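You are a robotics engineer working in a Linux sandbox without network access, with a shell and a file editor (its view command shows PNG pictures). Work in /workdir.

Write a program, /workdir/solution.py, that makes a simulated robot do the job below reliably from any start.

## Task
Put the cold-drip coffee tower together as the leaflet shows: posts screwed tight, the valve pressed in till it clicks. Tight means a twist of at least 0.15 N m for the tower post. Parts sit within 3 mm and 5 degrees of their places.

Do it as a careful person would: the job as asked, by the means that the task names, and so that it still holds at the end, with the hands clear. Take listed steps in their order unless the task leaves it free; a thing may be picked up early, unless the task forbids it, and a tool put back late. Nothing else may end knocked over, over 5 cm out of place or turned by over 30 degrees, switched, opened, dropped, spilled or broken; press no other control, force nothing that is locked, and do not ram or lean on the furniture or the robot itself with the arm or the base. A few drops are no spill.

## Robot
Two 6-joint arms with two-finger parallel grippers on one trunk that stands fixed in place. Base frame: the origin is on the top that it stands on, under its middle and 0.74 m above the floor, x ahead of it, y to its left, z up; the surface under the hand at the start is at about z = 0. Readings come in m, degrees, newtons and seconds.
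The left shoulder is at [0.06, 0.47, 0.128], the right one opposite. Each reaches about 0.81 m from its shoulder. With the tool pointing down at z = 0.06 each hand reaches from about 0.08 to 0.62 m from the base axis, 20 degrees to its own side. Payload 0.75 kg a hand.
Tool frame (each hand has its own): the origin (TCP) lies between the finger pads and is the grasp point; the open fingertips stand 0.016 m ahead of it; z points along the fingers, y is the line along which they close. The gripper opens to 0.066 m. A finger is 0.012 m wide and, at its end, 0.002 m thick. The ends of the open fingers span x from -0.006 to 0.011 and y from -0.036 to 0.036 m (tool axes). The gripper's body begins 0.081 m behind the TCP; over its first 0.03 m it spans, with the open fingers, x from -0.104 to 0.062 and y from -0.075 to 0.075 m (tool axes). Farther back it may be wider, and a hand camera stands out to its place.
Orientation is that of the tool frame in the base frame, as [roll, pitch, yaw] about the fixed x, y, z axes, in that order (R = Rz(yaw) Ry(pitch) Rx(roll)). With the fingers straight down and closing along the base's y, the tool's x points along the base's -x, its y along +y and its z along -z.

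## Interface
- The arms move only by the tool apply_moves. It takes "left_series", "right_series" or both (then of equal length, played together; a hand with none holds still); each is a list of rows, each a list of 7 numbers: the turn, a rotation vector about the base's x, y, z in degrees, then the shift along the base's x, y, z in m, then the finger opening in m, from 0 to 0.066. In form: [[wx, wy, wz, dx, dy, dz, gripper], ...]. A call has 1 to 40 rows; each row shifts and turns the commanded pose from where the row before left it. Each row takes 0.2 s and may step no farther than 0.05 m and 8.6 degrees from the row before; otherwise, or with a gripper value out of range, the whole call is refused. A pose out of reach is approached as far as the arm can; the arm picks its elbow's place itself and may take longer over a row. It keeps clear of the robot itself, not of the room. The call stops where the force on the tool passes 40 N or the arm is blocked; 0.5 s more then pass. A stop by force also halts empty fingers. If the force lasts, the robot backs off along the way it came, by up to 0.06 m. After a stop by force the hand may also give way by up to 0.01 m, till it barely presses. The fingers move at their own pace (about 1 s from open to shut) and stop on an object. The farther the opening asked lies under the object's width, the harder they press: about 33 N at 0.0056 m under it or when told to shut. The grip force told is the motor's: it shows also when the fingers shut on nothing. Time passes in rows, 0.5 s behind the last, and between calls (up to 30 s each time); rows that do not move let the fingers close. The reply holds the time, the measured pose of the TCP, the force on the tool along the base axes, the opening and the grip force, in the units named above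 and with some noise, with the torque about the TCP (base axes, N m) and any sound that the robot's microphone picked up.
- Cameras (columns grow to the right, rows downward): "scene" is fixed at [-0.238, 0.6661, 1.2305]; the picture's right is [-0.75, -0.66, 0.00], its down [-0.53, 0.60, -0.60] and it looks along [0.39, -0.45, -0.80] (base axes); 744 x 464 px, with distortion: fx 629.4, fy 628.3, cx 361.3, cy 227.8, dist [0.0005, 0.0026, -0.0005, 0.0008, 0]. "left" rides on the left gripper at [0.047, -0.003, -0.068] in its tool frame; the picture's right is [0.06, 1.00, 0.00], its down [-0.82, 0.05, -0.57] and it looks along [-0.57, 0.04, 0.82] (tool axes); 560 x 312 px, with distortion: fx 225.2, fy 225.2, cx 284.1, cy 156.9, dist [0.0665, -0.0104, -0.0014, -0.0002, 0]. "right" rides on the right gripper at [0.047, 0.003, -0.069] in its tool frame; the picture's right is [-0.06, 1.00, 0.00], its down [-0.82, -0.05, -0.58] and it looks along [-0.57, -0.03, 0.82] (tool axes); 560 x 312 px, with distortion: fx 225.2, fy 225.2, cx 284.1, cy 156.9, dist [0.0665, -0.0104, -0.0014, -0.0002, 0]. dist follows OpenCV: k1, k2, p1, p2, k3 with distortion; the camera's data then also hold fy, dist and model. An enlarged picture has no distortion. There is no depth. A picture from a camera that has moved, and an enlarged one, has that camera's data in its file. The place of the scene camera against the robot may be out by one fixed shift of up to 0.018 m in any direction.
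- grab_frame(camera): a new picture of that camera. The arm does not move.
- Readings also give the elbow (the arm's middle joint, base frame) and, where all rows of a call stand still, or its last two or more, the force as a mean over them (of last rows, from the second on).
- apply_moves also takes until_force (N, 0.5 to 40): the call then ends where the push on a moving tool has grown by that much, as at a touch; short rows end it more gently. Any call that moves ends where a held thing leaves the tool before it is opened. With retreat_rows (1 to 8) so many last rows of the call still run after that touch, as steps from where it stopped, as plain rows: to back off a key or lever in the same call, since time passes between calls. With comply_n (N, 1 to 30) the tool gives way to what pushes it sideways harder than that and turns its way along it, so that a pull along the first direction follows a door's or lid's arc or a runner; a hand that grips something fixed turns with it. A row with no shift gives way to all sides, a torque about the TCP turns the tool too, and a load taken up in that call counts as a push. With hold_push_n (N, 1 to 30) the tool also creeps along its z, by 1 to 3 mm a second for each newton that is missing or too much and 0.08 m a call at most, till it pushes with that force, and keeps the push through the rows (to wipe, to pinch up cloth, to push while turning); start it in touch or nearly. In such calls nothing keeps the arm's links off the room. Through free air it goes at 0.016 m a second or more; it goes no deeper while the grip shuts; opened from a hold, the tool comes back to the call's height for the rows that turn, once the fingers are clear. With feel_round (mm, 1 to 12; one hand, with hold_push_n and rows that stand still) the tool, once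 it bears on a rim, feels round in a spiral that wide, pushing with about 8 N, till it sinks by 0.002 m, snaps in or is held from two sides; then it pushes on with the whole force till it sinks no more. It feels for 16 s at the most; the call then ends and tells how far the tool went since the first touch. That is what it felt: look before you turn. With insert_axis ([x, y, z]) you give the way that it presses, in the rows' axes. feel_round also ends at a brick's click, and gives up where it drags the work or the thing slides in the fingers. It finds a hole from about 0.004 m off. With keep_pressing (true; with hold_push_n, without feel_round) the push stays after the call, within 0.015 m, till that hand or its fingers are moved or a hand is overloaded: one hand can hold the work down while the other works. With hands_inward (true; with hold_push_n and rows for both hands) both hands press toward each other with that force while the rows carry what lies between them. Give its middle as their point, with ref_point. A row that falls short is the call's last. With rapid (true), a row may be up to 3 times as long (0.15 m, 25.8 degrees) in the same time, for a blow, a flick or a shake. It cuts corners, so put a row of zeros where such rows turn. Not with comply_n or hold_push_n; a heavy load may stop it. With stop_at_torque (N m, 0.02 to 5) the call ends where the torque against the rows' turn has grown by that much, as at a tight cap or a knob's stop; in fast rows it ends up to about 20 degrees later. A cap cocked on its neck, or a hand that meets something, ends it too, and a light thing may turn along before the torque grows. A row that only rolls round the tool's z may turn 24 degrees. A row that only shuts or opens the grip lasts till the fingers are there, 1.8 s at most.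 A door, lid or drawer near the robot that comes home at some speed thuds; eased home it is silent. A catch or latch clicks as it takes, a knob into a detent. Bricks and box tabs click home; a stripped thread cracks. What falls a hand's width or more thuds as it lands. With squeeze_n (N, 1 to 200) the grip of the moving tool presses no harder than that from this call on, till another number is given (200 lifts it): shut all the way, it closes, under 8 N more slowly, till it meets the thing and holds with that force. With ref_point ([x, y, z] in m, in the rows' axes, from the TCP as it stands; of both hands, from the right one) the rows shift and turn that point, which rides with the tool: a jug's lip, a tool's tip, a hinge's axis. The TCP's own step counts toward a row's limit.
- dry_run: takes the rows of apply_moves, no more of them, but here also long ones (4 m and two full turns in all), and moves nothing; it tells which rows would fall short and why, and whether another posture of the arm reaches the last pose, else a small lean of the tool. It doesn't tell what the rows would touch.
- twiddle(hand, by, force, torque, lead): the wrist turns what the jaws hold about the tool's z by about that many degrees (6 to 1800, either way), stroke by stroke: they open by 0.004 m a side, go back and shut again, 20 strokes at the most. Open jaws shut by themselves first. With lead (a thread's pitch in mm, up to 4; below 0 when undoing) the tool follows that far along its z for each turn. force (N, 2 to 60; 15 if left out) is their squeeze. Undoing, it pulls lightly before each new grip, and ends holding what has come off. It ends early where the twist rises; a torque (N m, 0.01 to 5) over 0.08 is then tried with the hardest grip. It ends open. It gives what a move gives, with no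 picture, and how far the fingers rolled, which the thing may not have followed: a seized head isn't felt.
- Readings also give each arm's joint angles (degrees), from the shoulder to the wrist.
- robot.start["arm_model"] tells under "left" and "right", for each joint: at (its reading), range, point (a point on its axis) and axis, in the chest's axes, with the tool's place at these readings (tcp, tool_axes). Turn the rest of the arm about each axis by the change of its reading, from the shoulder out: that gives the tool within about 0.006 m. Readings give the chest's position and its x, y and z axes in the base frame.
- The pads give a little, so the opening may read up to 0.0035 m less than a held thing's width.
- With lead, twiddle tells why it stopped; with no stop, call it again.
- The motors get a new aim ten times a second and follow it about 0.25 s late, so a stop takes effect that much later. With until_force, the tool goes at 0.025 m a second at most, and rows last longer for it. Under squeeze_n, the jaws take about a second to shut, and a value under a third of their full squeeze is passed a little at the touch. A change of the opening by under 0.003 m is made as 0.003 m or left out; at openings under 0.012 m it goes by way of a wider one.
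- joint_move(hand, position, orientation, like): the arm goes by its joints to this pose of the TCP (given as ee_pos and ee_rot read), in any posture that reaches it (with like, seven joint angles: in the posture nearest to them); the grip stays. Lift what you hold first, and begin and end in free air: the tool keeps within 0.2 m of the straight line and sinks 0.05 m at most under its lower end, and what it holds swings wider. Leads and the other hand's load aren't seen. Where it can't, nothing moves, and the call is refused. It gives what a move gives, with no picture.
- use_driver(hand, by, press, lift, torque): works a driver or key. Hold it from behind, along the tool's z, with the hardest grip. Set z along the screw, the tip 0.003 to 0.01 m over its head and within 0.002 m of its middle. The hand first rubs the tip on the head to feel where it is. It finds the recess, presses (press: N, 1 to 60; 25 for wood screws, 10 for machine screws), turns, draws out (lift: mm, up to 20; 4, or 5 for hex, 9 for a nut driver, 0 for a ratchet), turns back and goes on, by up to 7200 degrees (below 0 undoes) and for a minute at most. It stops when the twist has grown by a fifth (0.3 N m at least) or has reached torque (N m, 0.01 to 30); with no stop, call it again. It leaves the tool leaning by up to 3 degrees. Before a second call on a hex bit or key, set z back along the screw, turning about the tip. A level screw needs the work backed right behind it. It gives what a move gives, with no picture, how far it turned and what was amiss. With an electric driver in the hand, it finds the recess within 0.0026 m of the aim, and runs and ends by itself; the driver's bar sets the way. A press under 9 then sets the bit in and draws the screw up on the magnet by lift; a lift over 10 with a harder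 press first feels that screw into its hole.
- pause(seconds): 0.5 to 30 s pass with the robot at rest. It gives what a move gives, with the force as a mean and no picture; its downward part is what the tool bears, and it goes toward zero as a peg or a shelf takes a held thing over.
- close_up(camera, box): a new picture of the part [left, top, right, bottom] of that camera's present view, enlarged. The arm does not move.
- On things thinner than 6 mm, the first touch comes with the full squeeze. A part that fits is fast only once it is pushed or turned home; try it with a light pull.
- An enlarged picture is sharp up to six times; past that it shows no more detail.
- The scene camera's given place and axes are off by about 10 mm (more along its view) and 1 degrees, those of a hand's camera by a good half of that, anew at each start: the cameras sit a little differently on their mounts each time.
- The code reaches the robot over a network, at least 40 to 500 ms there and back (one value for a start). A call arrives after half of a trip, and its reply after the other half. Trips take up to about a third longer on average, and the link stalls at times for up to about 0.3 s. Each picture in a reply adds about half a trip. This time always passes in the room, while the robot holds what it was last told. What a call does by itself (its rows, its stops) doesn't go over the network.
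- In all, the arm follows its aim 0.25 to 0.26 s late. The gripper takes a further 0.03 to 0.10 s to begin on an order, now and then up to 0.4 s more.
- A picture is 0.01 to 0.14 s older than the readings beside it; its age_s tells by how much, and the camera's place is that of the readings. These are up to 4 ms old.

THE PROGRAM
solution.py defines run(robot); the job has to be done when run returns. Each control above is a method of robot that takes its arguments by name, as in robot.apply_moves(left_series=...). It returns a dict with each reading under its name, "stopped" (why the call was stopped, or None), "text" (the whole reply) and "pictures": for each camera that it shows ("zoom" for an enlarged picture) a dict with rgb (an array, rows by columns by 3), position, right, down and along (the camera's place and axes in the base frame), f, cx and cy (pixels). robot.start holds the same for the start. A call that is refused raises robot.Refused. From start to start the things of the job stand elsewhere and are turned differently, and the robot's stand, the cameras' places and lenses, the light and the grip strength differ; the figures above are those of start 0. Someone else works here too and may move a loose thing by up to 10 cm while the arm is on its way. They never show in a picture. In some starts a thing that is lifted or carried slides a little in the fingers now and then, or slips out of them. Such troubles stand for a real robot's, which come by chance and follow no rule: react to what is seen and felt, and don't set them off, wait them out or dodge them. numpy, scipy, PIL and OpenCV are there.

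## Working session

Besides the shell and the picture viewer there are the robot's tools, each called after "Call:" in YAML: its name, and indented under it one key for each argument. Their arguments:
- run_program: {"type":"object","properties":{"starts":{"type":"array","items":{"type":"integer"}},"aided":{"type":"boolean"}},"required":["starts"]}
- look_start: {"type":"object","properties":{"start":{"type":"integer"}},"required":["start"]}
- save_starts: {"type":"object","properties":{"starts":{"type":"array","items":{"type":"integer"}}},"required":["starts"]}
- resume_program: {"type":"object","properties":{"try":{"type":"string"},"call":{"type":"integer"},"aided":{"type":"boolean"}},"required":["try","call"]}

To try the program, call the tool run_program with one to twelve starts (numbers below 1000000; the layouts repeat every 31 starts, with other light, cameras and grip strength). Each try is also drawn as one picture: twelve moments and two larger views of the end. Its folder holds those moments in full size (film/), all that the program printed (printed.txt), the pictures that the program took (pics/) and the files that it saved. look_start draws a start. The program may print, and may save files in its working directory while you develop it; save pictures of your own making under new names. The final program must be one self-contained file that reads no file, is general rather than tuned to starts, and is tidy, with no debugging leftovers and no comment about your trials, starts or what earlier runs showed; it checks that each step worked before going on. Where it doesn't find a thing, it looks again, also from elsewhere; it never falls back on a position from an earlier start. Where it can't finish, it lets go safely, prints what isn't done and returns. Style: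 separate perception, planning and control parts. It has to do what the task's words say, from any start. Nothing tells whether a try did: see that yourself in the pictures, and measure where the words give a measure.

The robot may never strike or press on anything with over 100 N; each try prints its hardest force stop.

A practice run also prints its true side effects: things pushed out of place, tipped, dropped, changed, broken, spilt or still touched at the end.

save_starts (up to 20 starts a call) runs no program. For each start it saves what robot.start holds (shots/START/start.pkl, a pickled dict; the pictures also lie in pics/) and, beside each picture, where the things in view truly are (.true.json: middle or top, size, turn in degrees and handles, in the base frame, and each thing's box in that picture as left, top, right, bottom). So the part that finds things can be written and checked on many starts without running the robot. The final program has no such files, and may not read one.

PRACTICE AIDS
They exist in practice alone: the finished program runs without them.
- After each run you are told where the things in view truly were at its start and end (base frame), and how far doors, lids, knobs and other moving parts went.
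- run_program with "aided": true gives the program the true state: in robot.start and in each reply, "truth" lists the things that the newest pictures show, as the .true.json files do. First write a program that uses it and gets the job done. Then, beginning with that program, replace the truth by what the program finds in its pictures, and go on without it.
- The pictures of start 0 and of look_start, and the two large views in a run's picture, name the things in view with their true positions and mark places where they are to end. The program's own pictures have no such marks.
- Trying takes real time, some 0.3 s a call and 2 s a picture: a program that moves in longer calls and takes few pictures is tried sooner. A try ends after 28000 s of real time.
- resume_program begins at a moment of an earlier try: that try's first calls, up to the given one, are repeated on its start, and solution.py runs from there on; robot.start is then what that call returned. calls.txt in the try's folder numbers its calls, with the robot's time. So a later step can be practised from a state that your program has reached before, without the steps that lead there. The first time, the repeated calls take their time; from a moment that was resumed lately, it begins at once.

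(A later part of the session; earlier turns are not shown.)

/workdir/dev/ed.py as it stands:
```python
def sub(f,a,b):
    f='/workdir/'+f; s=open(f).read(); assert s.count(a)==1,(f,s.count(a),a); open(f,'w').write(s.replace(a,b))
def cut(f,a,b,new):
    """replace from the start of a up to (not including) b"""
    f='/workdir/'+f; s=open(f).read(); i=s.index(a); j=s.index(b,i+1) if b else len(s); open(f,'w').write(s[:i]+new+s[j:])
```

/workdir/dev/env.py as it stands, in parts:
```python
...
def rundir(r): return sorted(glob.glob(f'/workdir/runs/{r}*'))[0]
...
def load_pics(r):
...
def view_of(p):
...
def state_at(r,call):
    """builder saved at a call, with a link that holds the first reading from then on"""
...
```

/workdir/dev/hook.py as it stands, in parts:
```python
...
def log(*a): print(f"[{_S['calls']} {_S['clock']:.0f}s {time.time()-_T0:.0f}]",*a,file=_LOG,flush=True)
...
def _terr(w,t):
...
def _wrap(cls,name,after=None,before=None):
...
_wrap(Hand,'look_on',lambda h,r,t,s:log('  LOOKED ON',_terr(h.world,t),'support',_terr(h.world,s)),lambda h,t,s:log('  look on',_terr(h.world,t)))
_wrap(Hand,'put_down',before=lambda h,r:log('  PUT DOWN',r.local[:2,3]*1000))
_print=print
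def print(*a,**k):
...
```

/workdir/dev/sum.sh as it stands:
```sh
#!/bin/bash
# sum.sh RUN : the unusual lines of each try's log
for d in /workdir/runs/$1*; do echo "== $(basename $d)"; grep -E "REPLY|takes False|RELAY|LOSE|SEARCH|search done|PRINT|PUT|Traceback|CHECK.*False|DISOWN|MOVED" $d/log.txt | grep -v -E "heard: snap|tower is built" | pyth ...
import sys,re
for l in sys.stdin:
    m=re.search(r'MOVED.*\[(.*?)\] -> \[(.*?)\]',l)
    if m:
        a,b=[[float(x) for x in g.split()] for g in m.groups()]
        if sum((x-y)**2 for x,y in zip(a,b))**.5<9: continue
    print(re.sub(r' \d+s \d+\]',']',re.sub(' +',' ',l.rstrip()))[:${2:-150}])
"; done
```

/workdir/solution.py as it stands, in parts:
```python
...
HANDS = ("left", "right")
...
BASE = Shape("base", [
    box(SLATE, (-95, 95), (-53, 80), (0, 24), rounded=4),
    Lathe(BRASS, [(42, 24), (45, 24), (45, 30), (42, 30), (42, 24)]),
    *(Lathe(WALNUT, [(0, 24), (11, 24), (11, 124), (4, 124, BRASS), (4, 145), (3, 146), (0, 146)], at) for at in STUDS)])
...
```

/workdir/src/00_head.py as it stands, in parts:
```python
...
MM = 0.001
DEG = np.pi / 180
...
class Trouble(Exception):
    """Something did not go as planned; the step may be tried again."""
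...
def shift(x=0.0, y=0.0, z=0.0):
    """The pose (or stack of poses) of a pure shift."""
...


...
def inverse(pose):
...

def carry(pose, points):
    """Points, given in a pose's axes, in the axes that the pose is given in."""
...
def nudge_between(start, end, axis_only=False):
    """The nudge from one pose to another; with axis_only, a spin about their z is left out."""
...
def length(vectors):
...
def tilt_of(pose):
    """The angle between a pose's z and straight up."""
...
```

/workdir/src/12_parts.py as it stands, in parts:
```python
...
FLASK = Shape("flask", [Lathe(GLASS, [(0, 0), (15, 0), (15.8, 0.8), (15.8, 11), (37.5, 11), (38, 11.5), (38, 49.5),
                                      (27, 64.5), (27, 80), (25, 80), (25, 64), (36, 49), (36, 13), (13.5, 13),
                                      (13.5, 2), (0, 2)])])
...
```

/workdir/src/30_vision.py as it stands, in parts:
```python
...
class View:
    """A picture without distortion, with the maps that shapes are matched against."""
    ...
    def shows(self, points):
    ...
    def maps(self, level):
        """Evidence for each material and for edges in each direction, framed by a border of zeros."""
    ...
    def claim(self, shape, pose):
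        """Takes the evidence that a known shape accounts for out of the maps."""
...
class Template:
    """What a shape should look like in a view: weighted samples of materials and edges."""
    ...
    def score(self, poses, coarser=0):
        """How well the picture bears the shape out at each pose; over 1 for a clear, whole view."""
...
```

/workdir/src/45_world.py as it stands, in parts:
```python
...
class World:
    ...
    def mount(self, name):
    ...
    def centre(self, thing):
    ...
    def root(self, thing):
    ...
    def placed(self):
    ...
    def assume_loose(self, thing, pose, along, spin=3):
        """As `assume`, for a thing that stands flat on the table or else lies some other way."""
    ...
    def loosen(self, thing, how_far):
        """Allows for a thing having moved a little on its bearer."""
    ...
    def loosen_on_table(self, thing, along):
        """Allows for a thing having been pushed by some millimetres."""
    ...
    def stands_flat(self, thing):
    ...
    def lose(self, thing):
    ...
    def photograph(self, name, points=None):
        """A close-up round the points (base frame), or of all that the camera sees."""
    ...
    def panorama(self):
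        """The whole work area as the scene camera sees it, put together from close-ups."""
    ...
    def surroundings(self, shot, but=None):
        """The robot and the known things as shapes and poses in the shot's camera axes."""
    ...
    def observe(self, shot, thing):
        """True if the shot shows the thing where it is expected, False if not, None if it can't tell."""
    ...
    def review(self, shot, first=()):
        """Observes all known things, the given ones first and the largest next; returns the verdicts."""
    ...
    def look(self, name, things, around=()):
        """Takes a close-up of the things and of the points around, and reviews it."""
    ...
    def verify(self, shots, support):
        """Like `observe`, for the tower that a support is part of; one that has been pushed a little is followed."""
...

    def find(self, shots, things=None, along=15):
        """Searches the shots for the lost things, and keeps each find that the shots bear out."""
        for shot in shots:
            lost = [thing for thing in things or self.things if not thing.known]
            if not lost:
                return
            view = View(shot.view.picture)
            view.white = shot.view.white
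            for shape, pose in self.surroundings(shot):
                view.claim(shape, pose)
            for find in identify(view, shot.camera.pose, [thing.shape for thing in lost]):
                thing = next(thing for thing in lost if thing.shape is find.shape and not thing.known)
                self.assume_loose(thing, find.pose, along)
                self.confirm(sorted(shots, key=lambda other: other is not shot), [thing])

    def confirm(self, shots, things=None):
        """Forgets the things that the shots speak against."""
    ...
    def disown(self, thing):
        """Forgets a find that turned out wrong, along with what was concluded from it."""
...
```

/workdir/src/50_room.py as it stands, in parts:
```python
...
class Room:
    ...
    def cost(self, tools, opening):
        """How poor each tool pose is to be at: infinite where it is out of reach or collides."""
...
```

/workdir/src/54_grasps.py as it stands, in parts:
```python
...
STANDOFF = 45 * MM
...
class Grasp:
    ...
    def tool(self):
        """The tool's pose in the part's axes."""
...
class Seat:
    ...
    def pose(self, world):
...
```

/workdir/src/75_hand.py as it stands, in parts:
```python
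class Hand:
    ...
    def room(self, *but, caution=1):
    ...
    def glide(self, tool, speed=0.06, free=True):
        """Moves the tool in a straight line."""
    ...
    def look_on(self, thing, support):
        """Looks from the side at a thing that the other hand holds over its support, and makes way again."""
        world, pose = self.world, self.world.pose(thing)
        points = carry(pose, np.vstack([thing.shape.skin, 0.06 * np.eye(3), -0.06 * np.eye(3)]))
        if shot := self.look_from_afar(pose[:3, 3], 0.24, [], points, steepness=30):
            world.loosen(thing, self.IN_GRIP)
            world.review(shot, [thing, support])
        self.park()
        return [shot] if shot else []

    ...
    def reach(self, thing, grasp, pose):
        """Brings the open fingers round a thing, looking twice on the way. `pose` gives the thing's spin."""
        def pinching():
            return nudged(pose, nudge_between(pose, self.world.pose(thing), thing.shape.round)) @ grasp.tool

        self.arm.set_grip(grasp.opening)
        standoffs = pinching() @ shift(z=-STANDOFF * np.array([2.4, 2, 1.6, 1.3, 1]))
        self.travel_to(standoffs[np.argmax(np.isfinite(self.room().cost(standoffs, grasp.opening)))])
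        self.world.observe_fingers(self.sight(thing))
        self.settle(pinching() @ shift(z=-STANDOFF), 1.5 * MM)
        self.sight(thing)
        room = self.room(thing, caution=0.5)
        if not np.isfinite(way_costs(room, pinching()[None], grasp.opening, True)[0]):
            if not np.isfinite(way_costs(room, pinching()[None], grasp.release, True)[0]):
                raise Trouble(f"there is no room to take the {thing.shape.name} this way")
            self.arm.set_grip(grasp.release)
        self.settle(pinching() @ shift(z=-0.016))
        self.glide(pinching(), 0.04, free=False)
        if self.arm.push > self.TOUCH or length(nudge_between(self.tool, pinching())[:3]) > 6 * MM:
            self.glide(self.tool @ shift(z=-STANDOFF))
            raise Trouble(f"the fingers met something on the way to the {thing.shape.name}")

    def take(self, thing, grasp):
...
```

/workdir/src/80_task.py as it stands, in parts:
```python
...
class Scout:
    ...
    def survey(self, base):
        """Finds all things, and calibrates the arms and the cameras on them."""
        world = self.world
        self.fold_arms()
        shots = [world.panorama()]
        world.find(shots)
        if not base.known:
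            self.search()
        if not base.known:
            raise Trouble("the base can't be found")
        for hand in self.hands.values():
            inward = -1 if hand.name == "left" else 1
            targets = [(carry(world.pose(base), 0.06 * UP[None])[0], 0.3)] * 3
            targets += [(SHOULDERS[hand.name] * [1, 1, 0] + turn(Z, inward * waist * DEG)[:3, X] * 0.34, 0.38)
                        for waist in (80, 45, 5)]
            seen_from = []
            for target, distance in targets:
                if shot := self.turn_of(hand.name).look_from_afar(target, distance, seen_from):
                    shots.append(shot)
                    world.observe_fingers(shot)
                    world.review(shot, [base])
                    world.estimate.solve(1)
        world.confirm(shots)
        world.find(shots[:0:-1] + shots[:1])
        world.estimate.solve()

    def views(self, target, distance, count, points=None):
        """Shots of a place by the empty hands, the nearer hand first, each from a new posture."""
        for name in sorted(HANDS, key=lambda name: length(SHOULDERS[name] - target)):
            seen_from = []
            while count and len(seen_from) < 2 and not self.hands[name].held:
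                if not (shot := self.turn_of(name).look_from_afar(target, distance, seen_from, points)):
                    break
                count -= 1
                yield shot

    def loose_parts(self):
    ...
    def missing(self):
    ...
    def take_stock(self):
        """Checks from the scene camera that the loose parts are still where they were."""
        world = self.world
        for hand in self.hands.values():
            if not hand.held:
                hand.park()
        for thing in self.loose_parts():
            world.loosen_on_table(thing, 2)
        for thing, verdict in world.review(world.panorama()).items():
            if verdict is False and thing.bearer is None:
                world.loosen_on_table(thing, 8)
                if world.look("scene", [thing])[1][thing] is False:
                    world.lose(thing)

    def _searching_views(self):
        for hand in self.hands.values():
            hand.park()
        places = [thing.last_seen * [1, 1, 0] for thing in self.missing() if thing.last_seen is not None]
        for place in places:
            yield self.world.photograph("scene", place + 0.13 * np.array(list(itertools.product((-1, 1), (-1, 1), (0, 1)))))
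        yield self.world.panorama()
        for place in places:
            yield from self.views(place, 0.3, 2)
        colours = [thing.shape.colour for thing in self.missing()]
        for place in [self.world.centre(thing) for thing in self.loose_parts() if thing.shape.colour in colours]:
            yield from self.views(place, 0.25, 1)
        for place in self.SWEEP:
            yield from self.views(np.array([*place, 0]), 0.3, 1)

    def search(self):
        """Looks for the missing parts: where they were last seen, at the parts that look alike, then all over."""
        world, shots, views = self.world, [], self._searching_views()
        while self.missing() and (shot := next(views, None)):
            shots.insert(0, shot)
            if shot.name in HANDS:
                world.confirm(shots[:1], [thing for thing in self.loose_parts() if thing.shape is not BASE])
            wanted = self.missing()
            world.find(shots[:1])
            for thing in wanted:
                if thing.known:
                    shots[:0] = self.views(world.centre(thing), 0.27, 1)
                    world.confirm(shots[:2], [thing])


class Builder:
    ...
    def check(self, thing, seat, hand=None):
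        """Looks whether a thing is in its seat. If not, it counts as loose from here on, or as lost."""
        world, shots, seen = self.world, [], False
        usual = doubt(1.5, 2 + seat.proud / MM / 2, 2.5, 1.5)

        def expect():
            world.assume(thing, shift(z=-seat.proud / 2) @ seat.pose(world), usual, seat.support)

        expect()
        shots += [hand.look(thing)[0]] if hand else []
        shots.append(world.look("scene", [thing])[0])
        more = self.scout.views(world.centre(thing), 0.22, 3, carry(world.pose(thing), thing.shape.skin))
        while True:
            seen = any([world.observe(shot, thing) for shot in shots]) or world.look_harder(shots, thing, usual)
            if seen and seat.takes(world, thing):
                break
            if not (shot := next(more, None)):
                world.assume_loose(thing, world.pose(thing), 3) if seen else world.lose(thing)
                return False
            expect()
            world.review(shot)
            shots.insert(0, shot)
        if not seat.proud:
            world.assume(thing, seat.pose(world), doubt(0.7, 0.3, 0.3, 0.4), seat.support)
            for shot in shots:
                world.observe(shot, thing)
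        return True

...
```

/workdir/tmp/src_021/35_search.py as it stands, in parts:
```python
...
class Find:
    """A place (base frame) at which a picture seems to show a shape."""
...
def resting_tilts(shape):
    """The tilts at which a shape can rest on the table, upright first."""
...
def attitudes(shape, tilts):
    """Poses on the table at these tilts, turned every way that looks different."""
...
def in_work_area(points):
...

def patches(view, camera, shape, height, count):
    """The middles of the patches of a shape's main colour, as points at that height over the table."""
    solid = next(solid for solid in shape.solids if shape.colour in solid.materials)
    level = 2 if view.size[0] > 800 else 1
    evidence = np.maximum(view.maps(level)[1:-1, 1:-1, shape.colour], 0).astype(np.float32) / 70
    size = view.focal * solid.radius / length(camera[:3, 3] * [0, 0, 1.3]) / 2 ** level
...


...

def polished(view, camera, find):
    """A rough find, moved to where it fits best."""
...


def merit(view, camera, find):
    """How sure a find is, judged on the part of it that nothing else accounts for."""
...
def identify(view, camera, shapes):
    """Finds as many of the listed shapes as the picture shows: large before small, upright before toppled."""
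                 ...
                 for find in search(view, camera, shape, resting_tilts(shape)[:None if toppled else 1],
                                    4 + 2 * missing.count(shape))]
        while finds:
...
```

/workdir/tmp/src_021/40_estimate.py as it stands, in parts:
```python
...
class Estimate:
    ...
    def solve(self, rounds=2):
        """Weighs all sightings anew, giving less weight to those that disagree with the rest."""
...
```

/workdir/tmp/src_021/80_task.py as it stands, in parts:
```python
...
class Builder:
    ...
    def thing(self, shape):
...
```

```bash
cd /workdir && cat > tmp/e.py <<'E'
exec(open('/workdir/dev/ed.py').read())
W='src/45_world.py'; H='src/75_hand.py'; G='src/54_grasps.py'; T='src/80_task.py'
sub(H,'''            world.loosen(thing, self.IN_GRIP)
            world.review(shot, [thing, support])''','''            world.review(shot, [support, thing])''')
sub(H,'standoffs[np.argmax(np.isfinite(self.room().cost(standoffs, grasp.opening)))]','standoffs[np.argmin(np.maximum(self.room().cost(standoffs, grasp.opening), 0.2))]')
sub(H,'''        self.glide(pinching(), 0.04, free=False)
        if self.arm.push > self.TOUCH or length(nudge_between(self.tool, pinching())[:3]) > 6 * MM:
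            self.glide(self.tool @ shift(z=-STANDOFF))
            raise Trouble(f"the fingers met something on the way to the {thing.shape.name}")
''','''        for within in (3.5 * MM, 5 * MM):
            self.glide(pinching(), 0.04, free=False)
            if self.arm.push > self.TOUCH:
                break
            if length(nudge_between(self.tool, pinching())[:3]) < within:
                return
        self.glide(self.tool @ shift(z=-STANDOFF))
        raise Trouble(f"the fingers met something on the way to the {thing.shape.name}")
''')
E
python3 tmp/e.py; cat > tmp/t.py <<'E'
exec(open('/workdir/dev/env.py').read())
for run in ('024_start11','024_start5','023_start2'):
    P=load_pics(run); first=int(sorted(glob.glob(rundir(run)+'/state_*'),key=lambda f:int(f.split('_')[-1][:-4]))[0].split('_')[-1][:-4])
    b=state_at(run,first); w=b.world; print(run)
    for n,p in P.items():
        if n>first: break
        v=view_of(p)
        if p['name']=='scene': cam=w.mount('scene')
        else: w.link.reading=p['reading']; cam=w.tool(p['name'])@w.mount(p['name'])
        fl=[t for t in w.things if t.shape is FLASK][0]
        if v.shows(carry(inverse(cam),w.centre(fl)[None])).mean()<1: continue
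        for t in w.placed():
            if t is not fl: v.claim(t.shape,inverse(cam)@w.pose(t))
        F=[f for f in search(v,cam,FLASK,resting_tilts(FLASK),6) if length(carry(f.pose,FLASK.centre[None])[0]-w.centre(fl))<.05]
        F=sorted(F,key=lambda f:-merit(v,cam,f))[:4]
        print('  ',n,p['name'],[(round(tilt_of(f.pose)/DEG),round(float(merit(v,cam,f)),2),round(f.support,2)) for f in F])
E
python3 tmp/t.py
```

```text
024_start11
   8 scene [(36, 0.73, 0.62), (25, 0.62, 0.48), (97, 0.54, 0.53)]
   10 left [(36, 0.31, 0.33), (91, 0.27, 0.3), (100, 0.27, 0.28)]
   14 left [(90, 0.64, 0.6), (110, 0.62, 0.56), (19, 0.46, 0.42)]
   16 left [(37, 0.73, 0.68), (36, 0.72, 0.75), (92, 0.66, 0.79)]
   18 left [(27, 0.92, 0.85), (31, 0.9, 0.76), (98, 0.76, 0.65)]
   23 right [(27, 0.6, 0.88), (27, 0.6, 0.78), (174, 0.57, 0.69)]
   27 right [(27, 0.71, 0.68), (26, 0.69, 0.71), (79, 0.64, 0.58)]
   29 right [(98, 0.86, 0.85), (80, 0.69, 0.66), (80, 0.68, 0.68)]
   31 right [(28, 0.92, 0.88), (28, 0.87, 0.89), (28, 0.85, 0.87)]
024_start5
   8 scene [(27, 0.86, 0.76), (28, 0.84, 0.82), (94, 0.64, 0.57)]
   10 left [(90, 0.48, 0.57), (34, 0.29, 0.37), (88, 0.26, 0.33)]
   12 left [(26, 0.89, 0.92), (25, 0.86, 0.95), (92, 0.81, 0.72)]
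   16 left [(10, 0.91, 0.88), (95, 0.8, 0.81), (19, 0.8, 0.88)]
   18 left [(81, 0.9, 0.72), (95, 0.88, 0.62)]
   23 right [(29, 0.84, 0.64), (91, 0.82, 0.77), (23, 0.8, 0.86)]
   27 right [(25, 0.93, 0.89), (26, 0.91, 0.9), (88, 0.68, 0.67)]
   29 right []
   31 right [(91, 0.53, 0.63), (25, 0.51, 0.56), (25, 0.48, 0.57)]
   33 right [(26, 1.02, 0.93), (29, 0.99, 0.92), (93, 0.81, 0.72)]
023_start2
   8 scene [(26, 0.95, 0.82), (27, 0.92, 0.83), (99, 0.67, 0.59)]
   10 left [(31, 0.88, 0.98), (29, 0.88, 0.98), (92, 0.73, 0.73)]
   12 left [(22, 0.86, 0.87), (92, 0.81, 0.78), (82, 0.72, 0.69)]
   16 left [(22, 0.85, 0.87), (21, 0.82, 0.94), (91, 0.78, 0.8)]
   18 left []
   20 left [(25, 0.87, 0.92), (25, 0.86, 0.98), (89, 0.82, 0.83)]
   25 right [(18, 0.88, 0.84), (89, 0.81, 0.79), (95, 0.8, 0.78)]
   29 right []
   31 right [(29, 0.92, 0.95), (31, 0.77, 0.72), (95, 0.76, 0.74)]
   33 right [(27, 0.83, 0.85), (96, 0.73, 0.7), (26, 0.68, 0.7)]
```

```bash
cd /workdir && cat > tmp/e.py <<'E'
exec(open('/workdir/dev/ed.py').read())
W='src/45_world.py'; S='src/35_search.py'; T='src/80_task.py'
cut(S,'def patches(view','def polished(','''def coloured_solid(shape):
    return next(solid for solid in shape.solids if shape.colour in solid.materials)


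def patches(view, camera, shape, count):
    """The middles of the patches of a shape's main colour, as points over the table."""
    level = 2 if view.size[0] > 800 else 1
    evidence = np.maximum(view.maps(level)[1:-1, 1:-1, shape.colour], 0).astype(np.float32) / 70
    size = view.focal * coloured_solid(shape).radius / (1.3 * camera[Z, 3]) / 2 ** level
    smooth = cv2.GaussianBlur(evidence, (0, 0), max(0.3 * size, 1), borderType=cv2.BORDER_CONSTANT)
    rows, columns = np.nonzero((smooth == ndimage.maximum_filter(smooth, int(0.7 * size) + 3)) & (smooth > 0.12))
    rays = view.rays((np.column_stack([columns, rows]) + 0.5) * 2 ** level - 0.5) @ camera[:3, :3].T
    points = camera[:3, 3] + rays * (min(shape.centre[Z], 0.04) - camera[Z, 3]) / np.minimum(rays[:, Z:], -1e-3)
    order = np.argsort(-smooth[rows, columns])
    return points[order][in_work_area(points[order])][:count]


def search(view, camera, shape, tilts, points):
    """The likeliest poses of a shape that rests near the points at one of the tilts; `camera` is the view's pose."""
    to_camera = inverse(camera)
    ways, solid = attitudes(shape, tilts), coloured_solid(shape)
    reach = max(0.5 * solid.radius, 0.02)
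    steps = np.linspace(-reach, reach, 11)
    grid = shift(*np.array(np.meshgrid(steps, steps)).reshape(2, -1))
    finds = []
    for point in points:
        rough = []
        for way in ways:
            pose = shift(*(point - carry(way, solid.centre[None])[0])[:2]) @ way
            template = Template(view, shape, to_camera @ pose, [])
            scores = template.score(to_camera @ grid @ pose, coarser=1)
            rough.append(Find(shape, grid[scores.argmax()] @ pose, scores.max()))
        rough.sort(key=lambda find: -find.score)
        finds += [polished(view, camera, find) for find in rough[:3] if find.score > max(0.15, 0.7 * rough[0].score)]
    return finds


''')
sub(S,'''                                    4 + 2 * missing.count(shape))]''','''                                    patches(view, camera, shape, 4 + 2 * missing.count(shape)))]''')
open('/workdir/'+S,'a').write('''

def likeliest_pose(views, shape, pose):
    """The way in which a shape lies near a pose, by the vote of some views, each with its camera's pose."""
    rivals = [Find(shape, pose, 0.0)]
    for view, camera in views:
        rivals += search(view, camera, shape, resting_tilts(shape), carry(pose, shape.centre[None]))
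    votes = [sum(merit(view, camera, polished(view, camera, find)) for view, camera in views) for find in rivals]
    return rivals[np.argmax(votes)].pose
''')
sub(W,'''            view = View(shot.view.picture)
            view.white = shot.view.white
            for shape, pose in self.surroundings(shot):
                view.claim(shape, pose)
            for find in identify(view, shot.camera.pose, [thing.shape for thing in lost]):''','''            for find in identify(*self._unexplained(shot), [thing.shape for thing in lost]):''')
sub(W,'''    def find(self, shots,''','''    def _unexplained(self, shot):
        """The shot's view without all that the known things account for, and its camera's pose."""
        view = View(shot.view.picture)
        view.white = shot.view.white
        for shape, pose in self.surroundings(shot):
            view.claim(shape, pose)
        return view, shot.camera.pose

    def reconsider(self, shots, thing):
        """Lets the shots decide anew how a loose thing lies."""
        pose = self.pose(thing)
        self.disown(thing)
        self.assume_loose(thing, likeliest_pose([self._unexplained(shot) for shot in shots], thing.shape, pose), 8)

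    def find(self, shots,''')
sub(T,'''        world.estimate.solve()

''','''        for thing in self.loose_parts():
            if thing.shape.round and not world.stands_flat(thing):
                self.study(thing)
        world.estimate.solve()

    def study(self, thing):
        """Looks at a newly found thing from several sides, and forgets it if that doesn't bear it out."""
        world = self.world
        shots = [world.photograph("scene", carry(world.pose(thing), 1.5 * thing.shape.skin))]
        shots += self.views(world.centre(thing), 0.27, 2)
        for shot in shots:
            world.review(shot, but=thing)
        if thing.shape.round:
            world.reconsider(shots, thing)
        world.confirm(shots, [thing])
        return shots

''')
sub(T,'''                    shots[:0] = self.views(world.centre(thing), 0.27, 1)
                    world.confirm(shots[:2], [thing])
''','''                    self.study(thing)
''')
E
python3 tmp/e.py; sed -n '/def search(self)/,/^class/p' src/80_task.py
```

```text
    def search(self):
        """Looks for the missing parts: where they were last seen, at the parts that look alike, then all over."""
        world, shots, views = self.world, [], self._searching_views()
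        while self.missing() and (shot := next(views, None)):
            shots.insert(0, shot)
            if shot.name in HANDS:
                world.confirm(shots[:1], [thing for thing in self.loose_parts() if thing.shape is not BASE])
            wanted = self.missing()
            world.find(shots[:1])
            for thing in wanted:
                if thing.known:
                    self.study(thing)


class Builder:
```

```bash
cd /workdir && cat > tmp/e.py <<'E'
exec(open('/workdir/dev/ed.py').read())
W='src/45_world.py'; S='src/35_search.py'; T='src/80_task.py'
cut(T,'    def study(self, thing):','    def views(self','''    def study(self, thing):
        """Looks at a newly found thing from several sides, and forgets it if that doesn't bear it out."""
        world = self.world
        shots = [world.photograph("scene", carry(world.pose(thing), thing.shape.skin))]
        shots += self.views(world.centre(thing), 0.27, 2)
        if thing.shape.round:
            world.reconsider(shots, thing)
        world.confirm(shots, [thing])

''')
cut(T,'    def search(self):','class Builder:','''    def search(self):
        """Looks for the missing parts: where they were last seen, at the parts that look alike, then all over."""
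        world, views = self.world, self._searching_views()
        while self.missing() and (shot := next(views, None)):
            if shot.name in HANDS:
                world.confirm([shot], [thing for thing in self.loose_parts() if thing.shape is not BASE])
            wanted = self.missing()
            world.find([shot])
            for thing in wanted:
                if thing.known:
                    self.study(thing)


''')
cut(T,'        for thing, verdict in world.review(world.panorama()).items():','    def _searching_views','''        shot = world.panorama()
        for thing, verdict in world.review(shot).items():
            if thing.shape is BASE:
                if world.verify([shot], thing) is False:
                    world.lose(thing)
            elif verdict is False and thing.bearer is None:
                world.loosen_on_table(thing, 8)
                if world.look("scene", [thing])[1][thing] is False:
                    world.lose(thing)

''')
sub(T,'''                world.assume_loose(thing, world.pose(thing), 3) if seen else world.lose(thing)
                return False
''','''                world.assume_loose(thing, world.pose(thing), 3)
                verdicts = [world.observe(shot, thing) for shot in shots]
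                if verdicts.count(True) <= max(verdicts.count(False), 1):
                    world.disown(thing)
                return False
''')
sub(T,'world, shots, seen = self.world, [], False','world, shots = self.world, []')
s=open('/workdir/dev/hook.py').read()
s=s.replace("_wrap(Hand,'put_down'","_wrap(World,'reconsider',lambda w,r,sh,t:log('RECONSIDERED',t.shape.name,_terr(w,t)),lambda w,sh,t:log('reconsider',_terr(w,t)))\n_wrap(World,'verify',lambda w,r,sh,t:log('   verify' if r and w.root(t).unknown is _S['u'] else '   VERIFY',r,'' if w.root(t).unknown is _S['u'] else 'FOLLOWED',_terr(w,w.root(t))),lambda w,sh,t:_S.update(u=w.root(t).unknown))\n_wrap(Hand,'put_down'")
open('/workdir/dev/hook.py','w').write(s)
s=open('/workdir/dev/sum.sh').read()
s=s.replace('DISOWN|MOVED"','DISOWN|MOVED|RECONSIDERED|VERIFY False|FOLLOWED"').replace('heard: snap|tower is built','heard: snap|tower is built|MOVED (leaflet|.*book)')
open('/workdir/dev/sum.sh','w').write(s)
E
python3 tmp/e.py; dev/mk.sh; python3 -m pyflakes solution.py 2>/dev/null | head
```

```text
2966 solution.py
```

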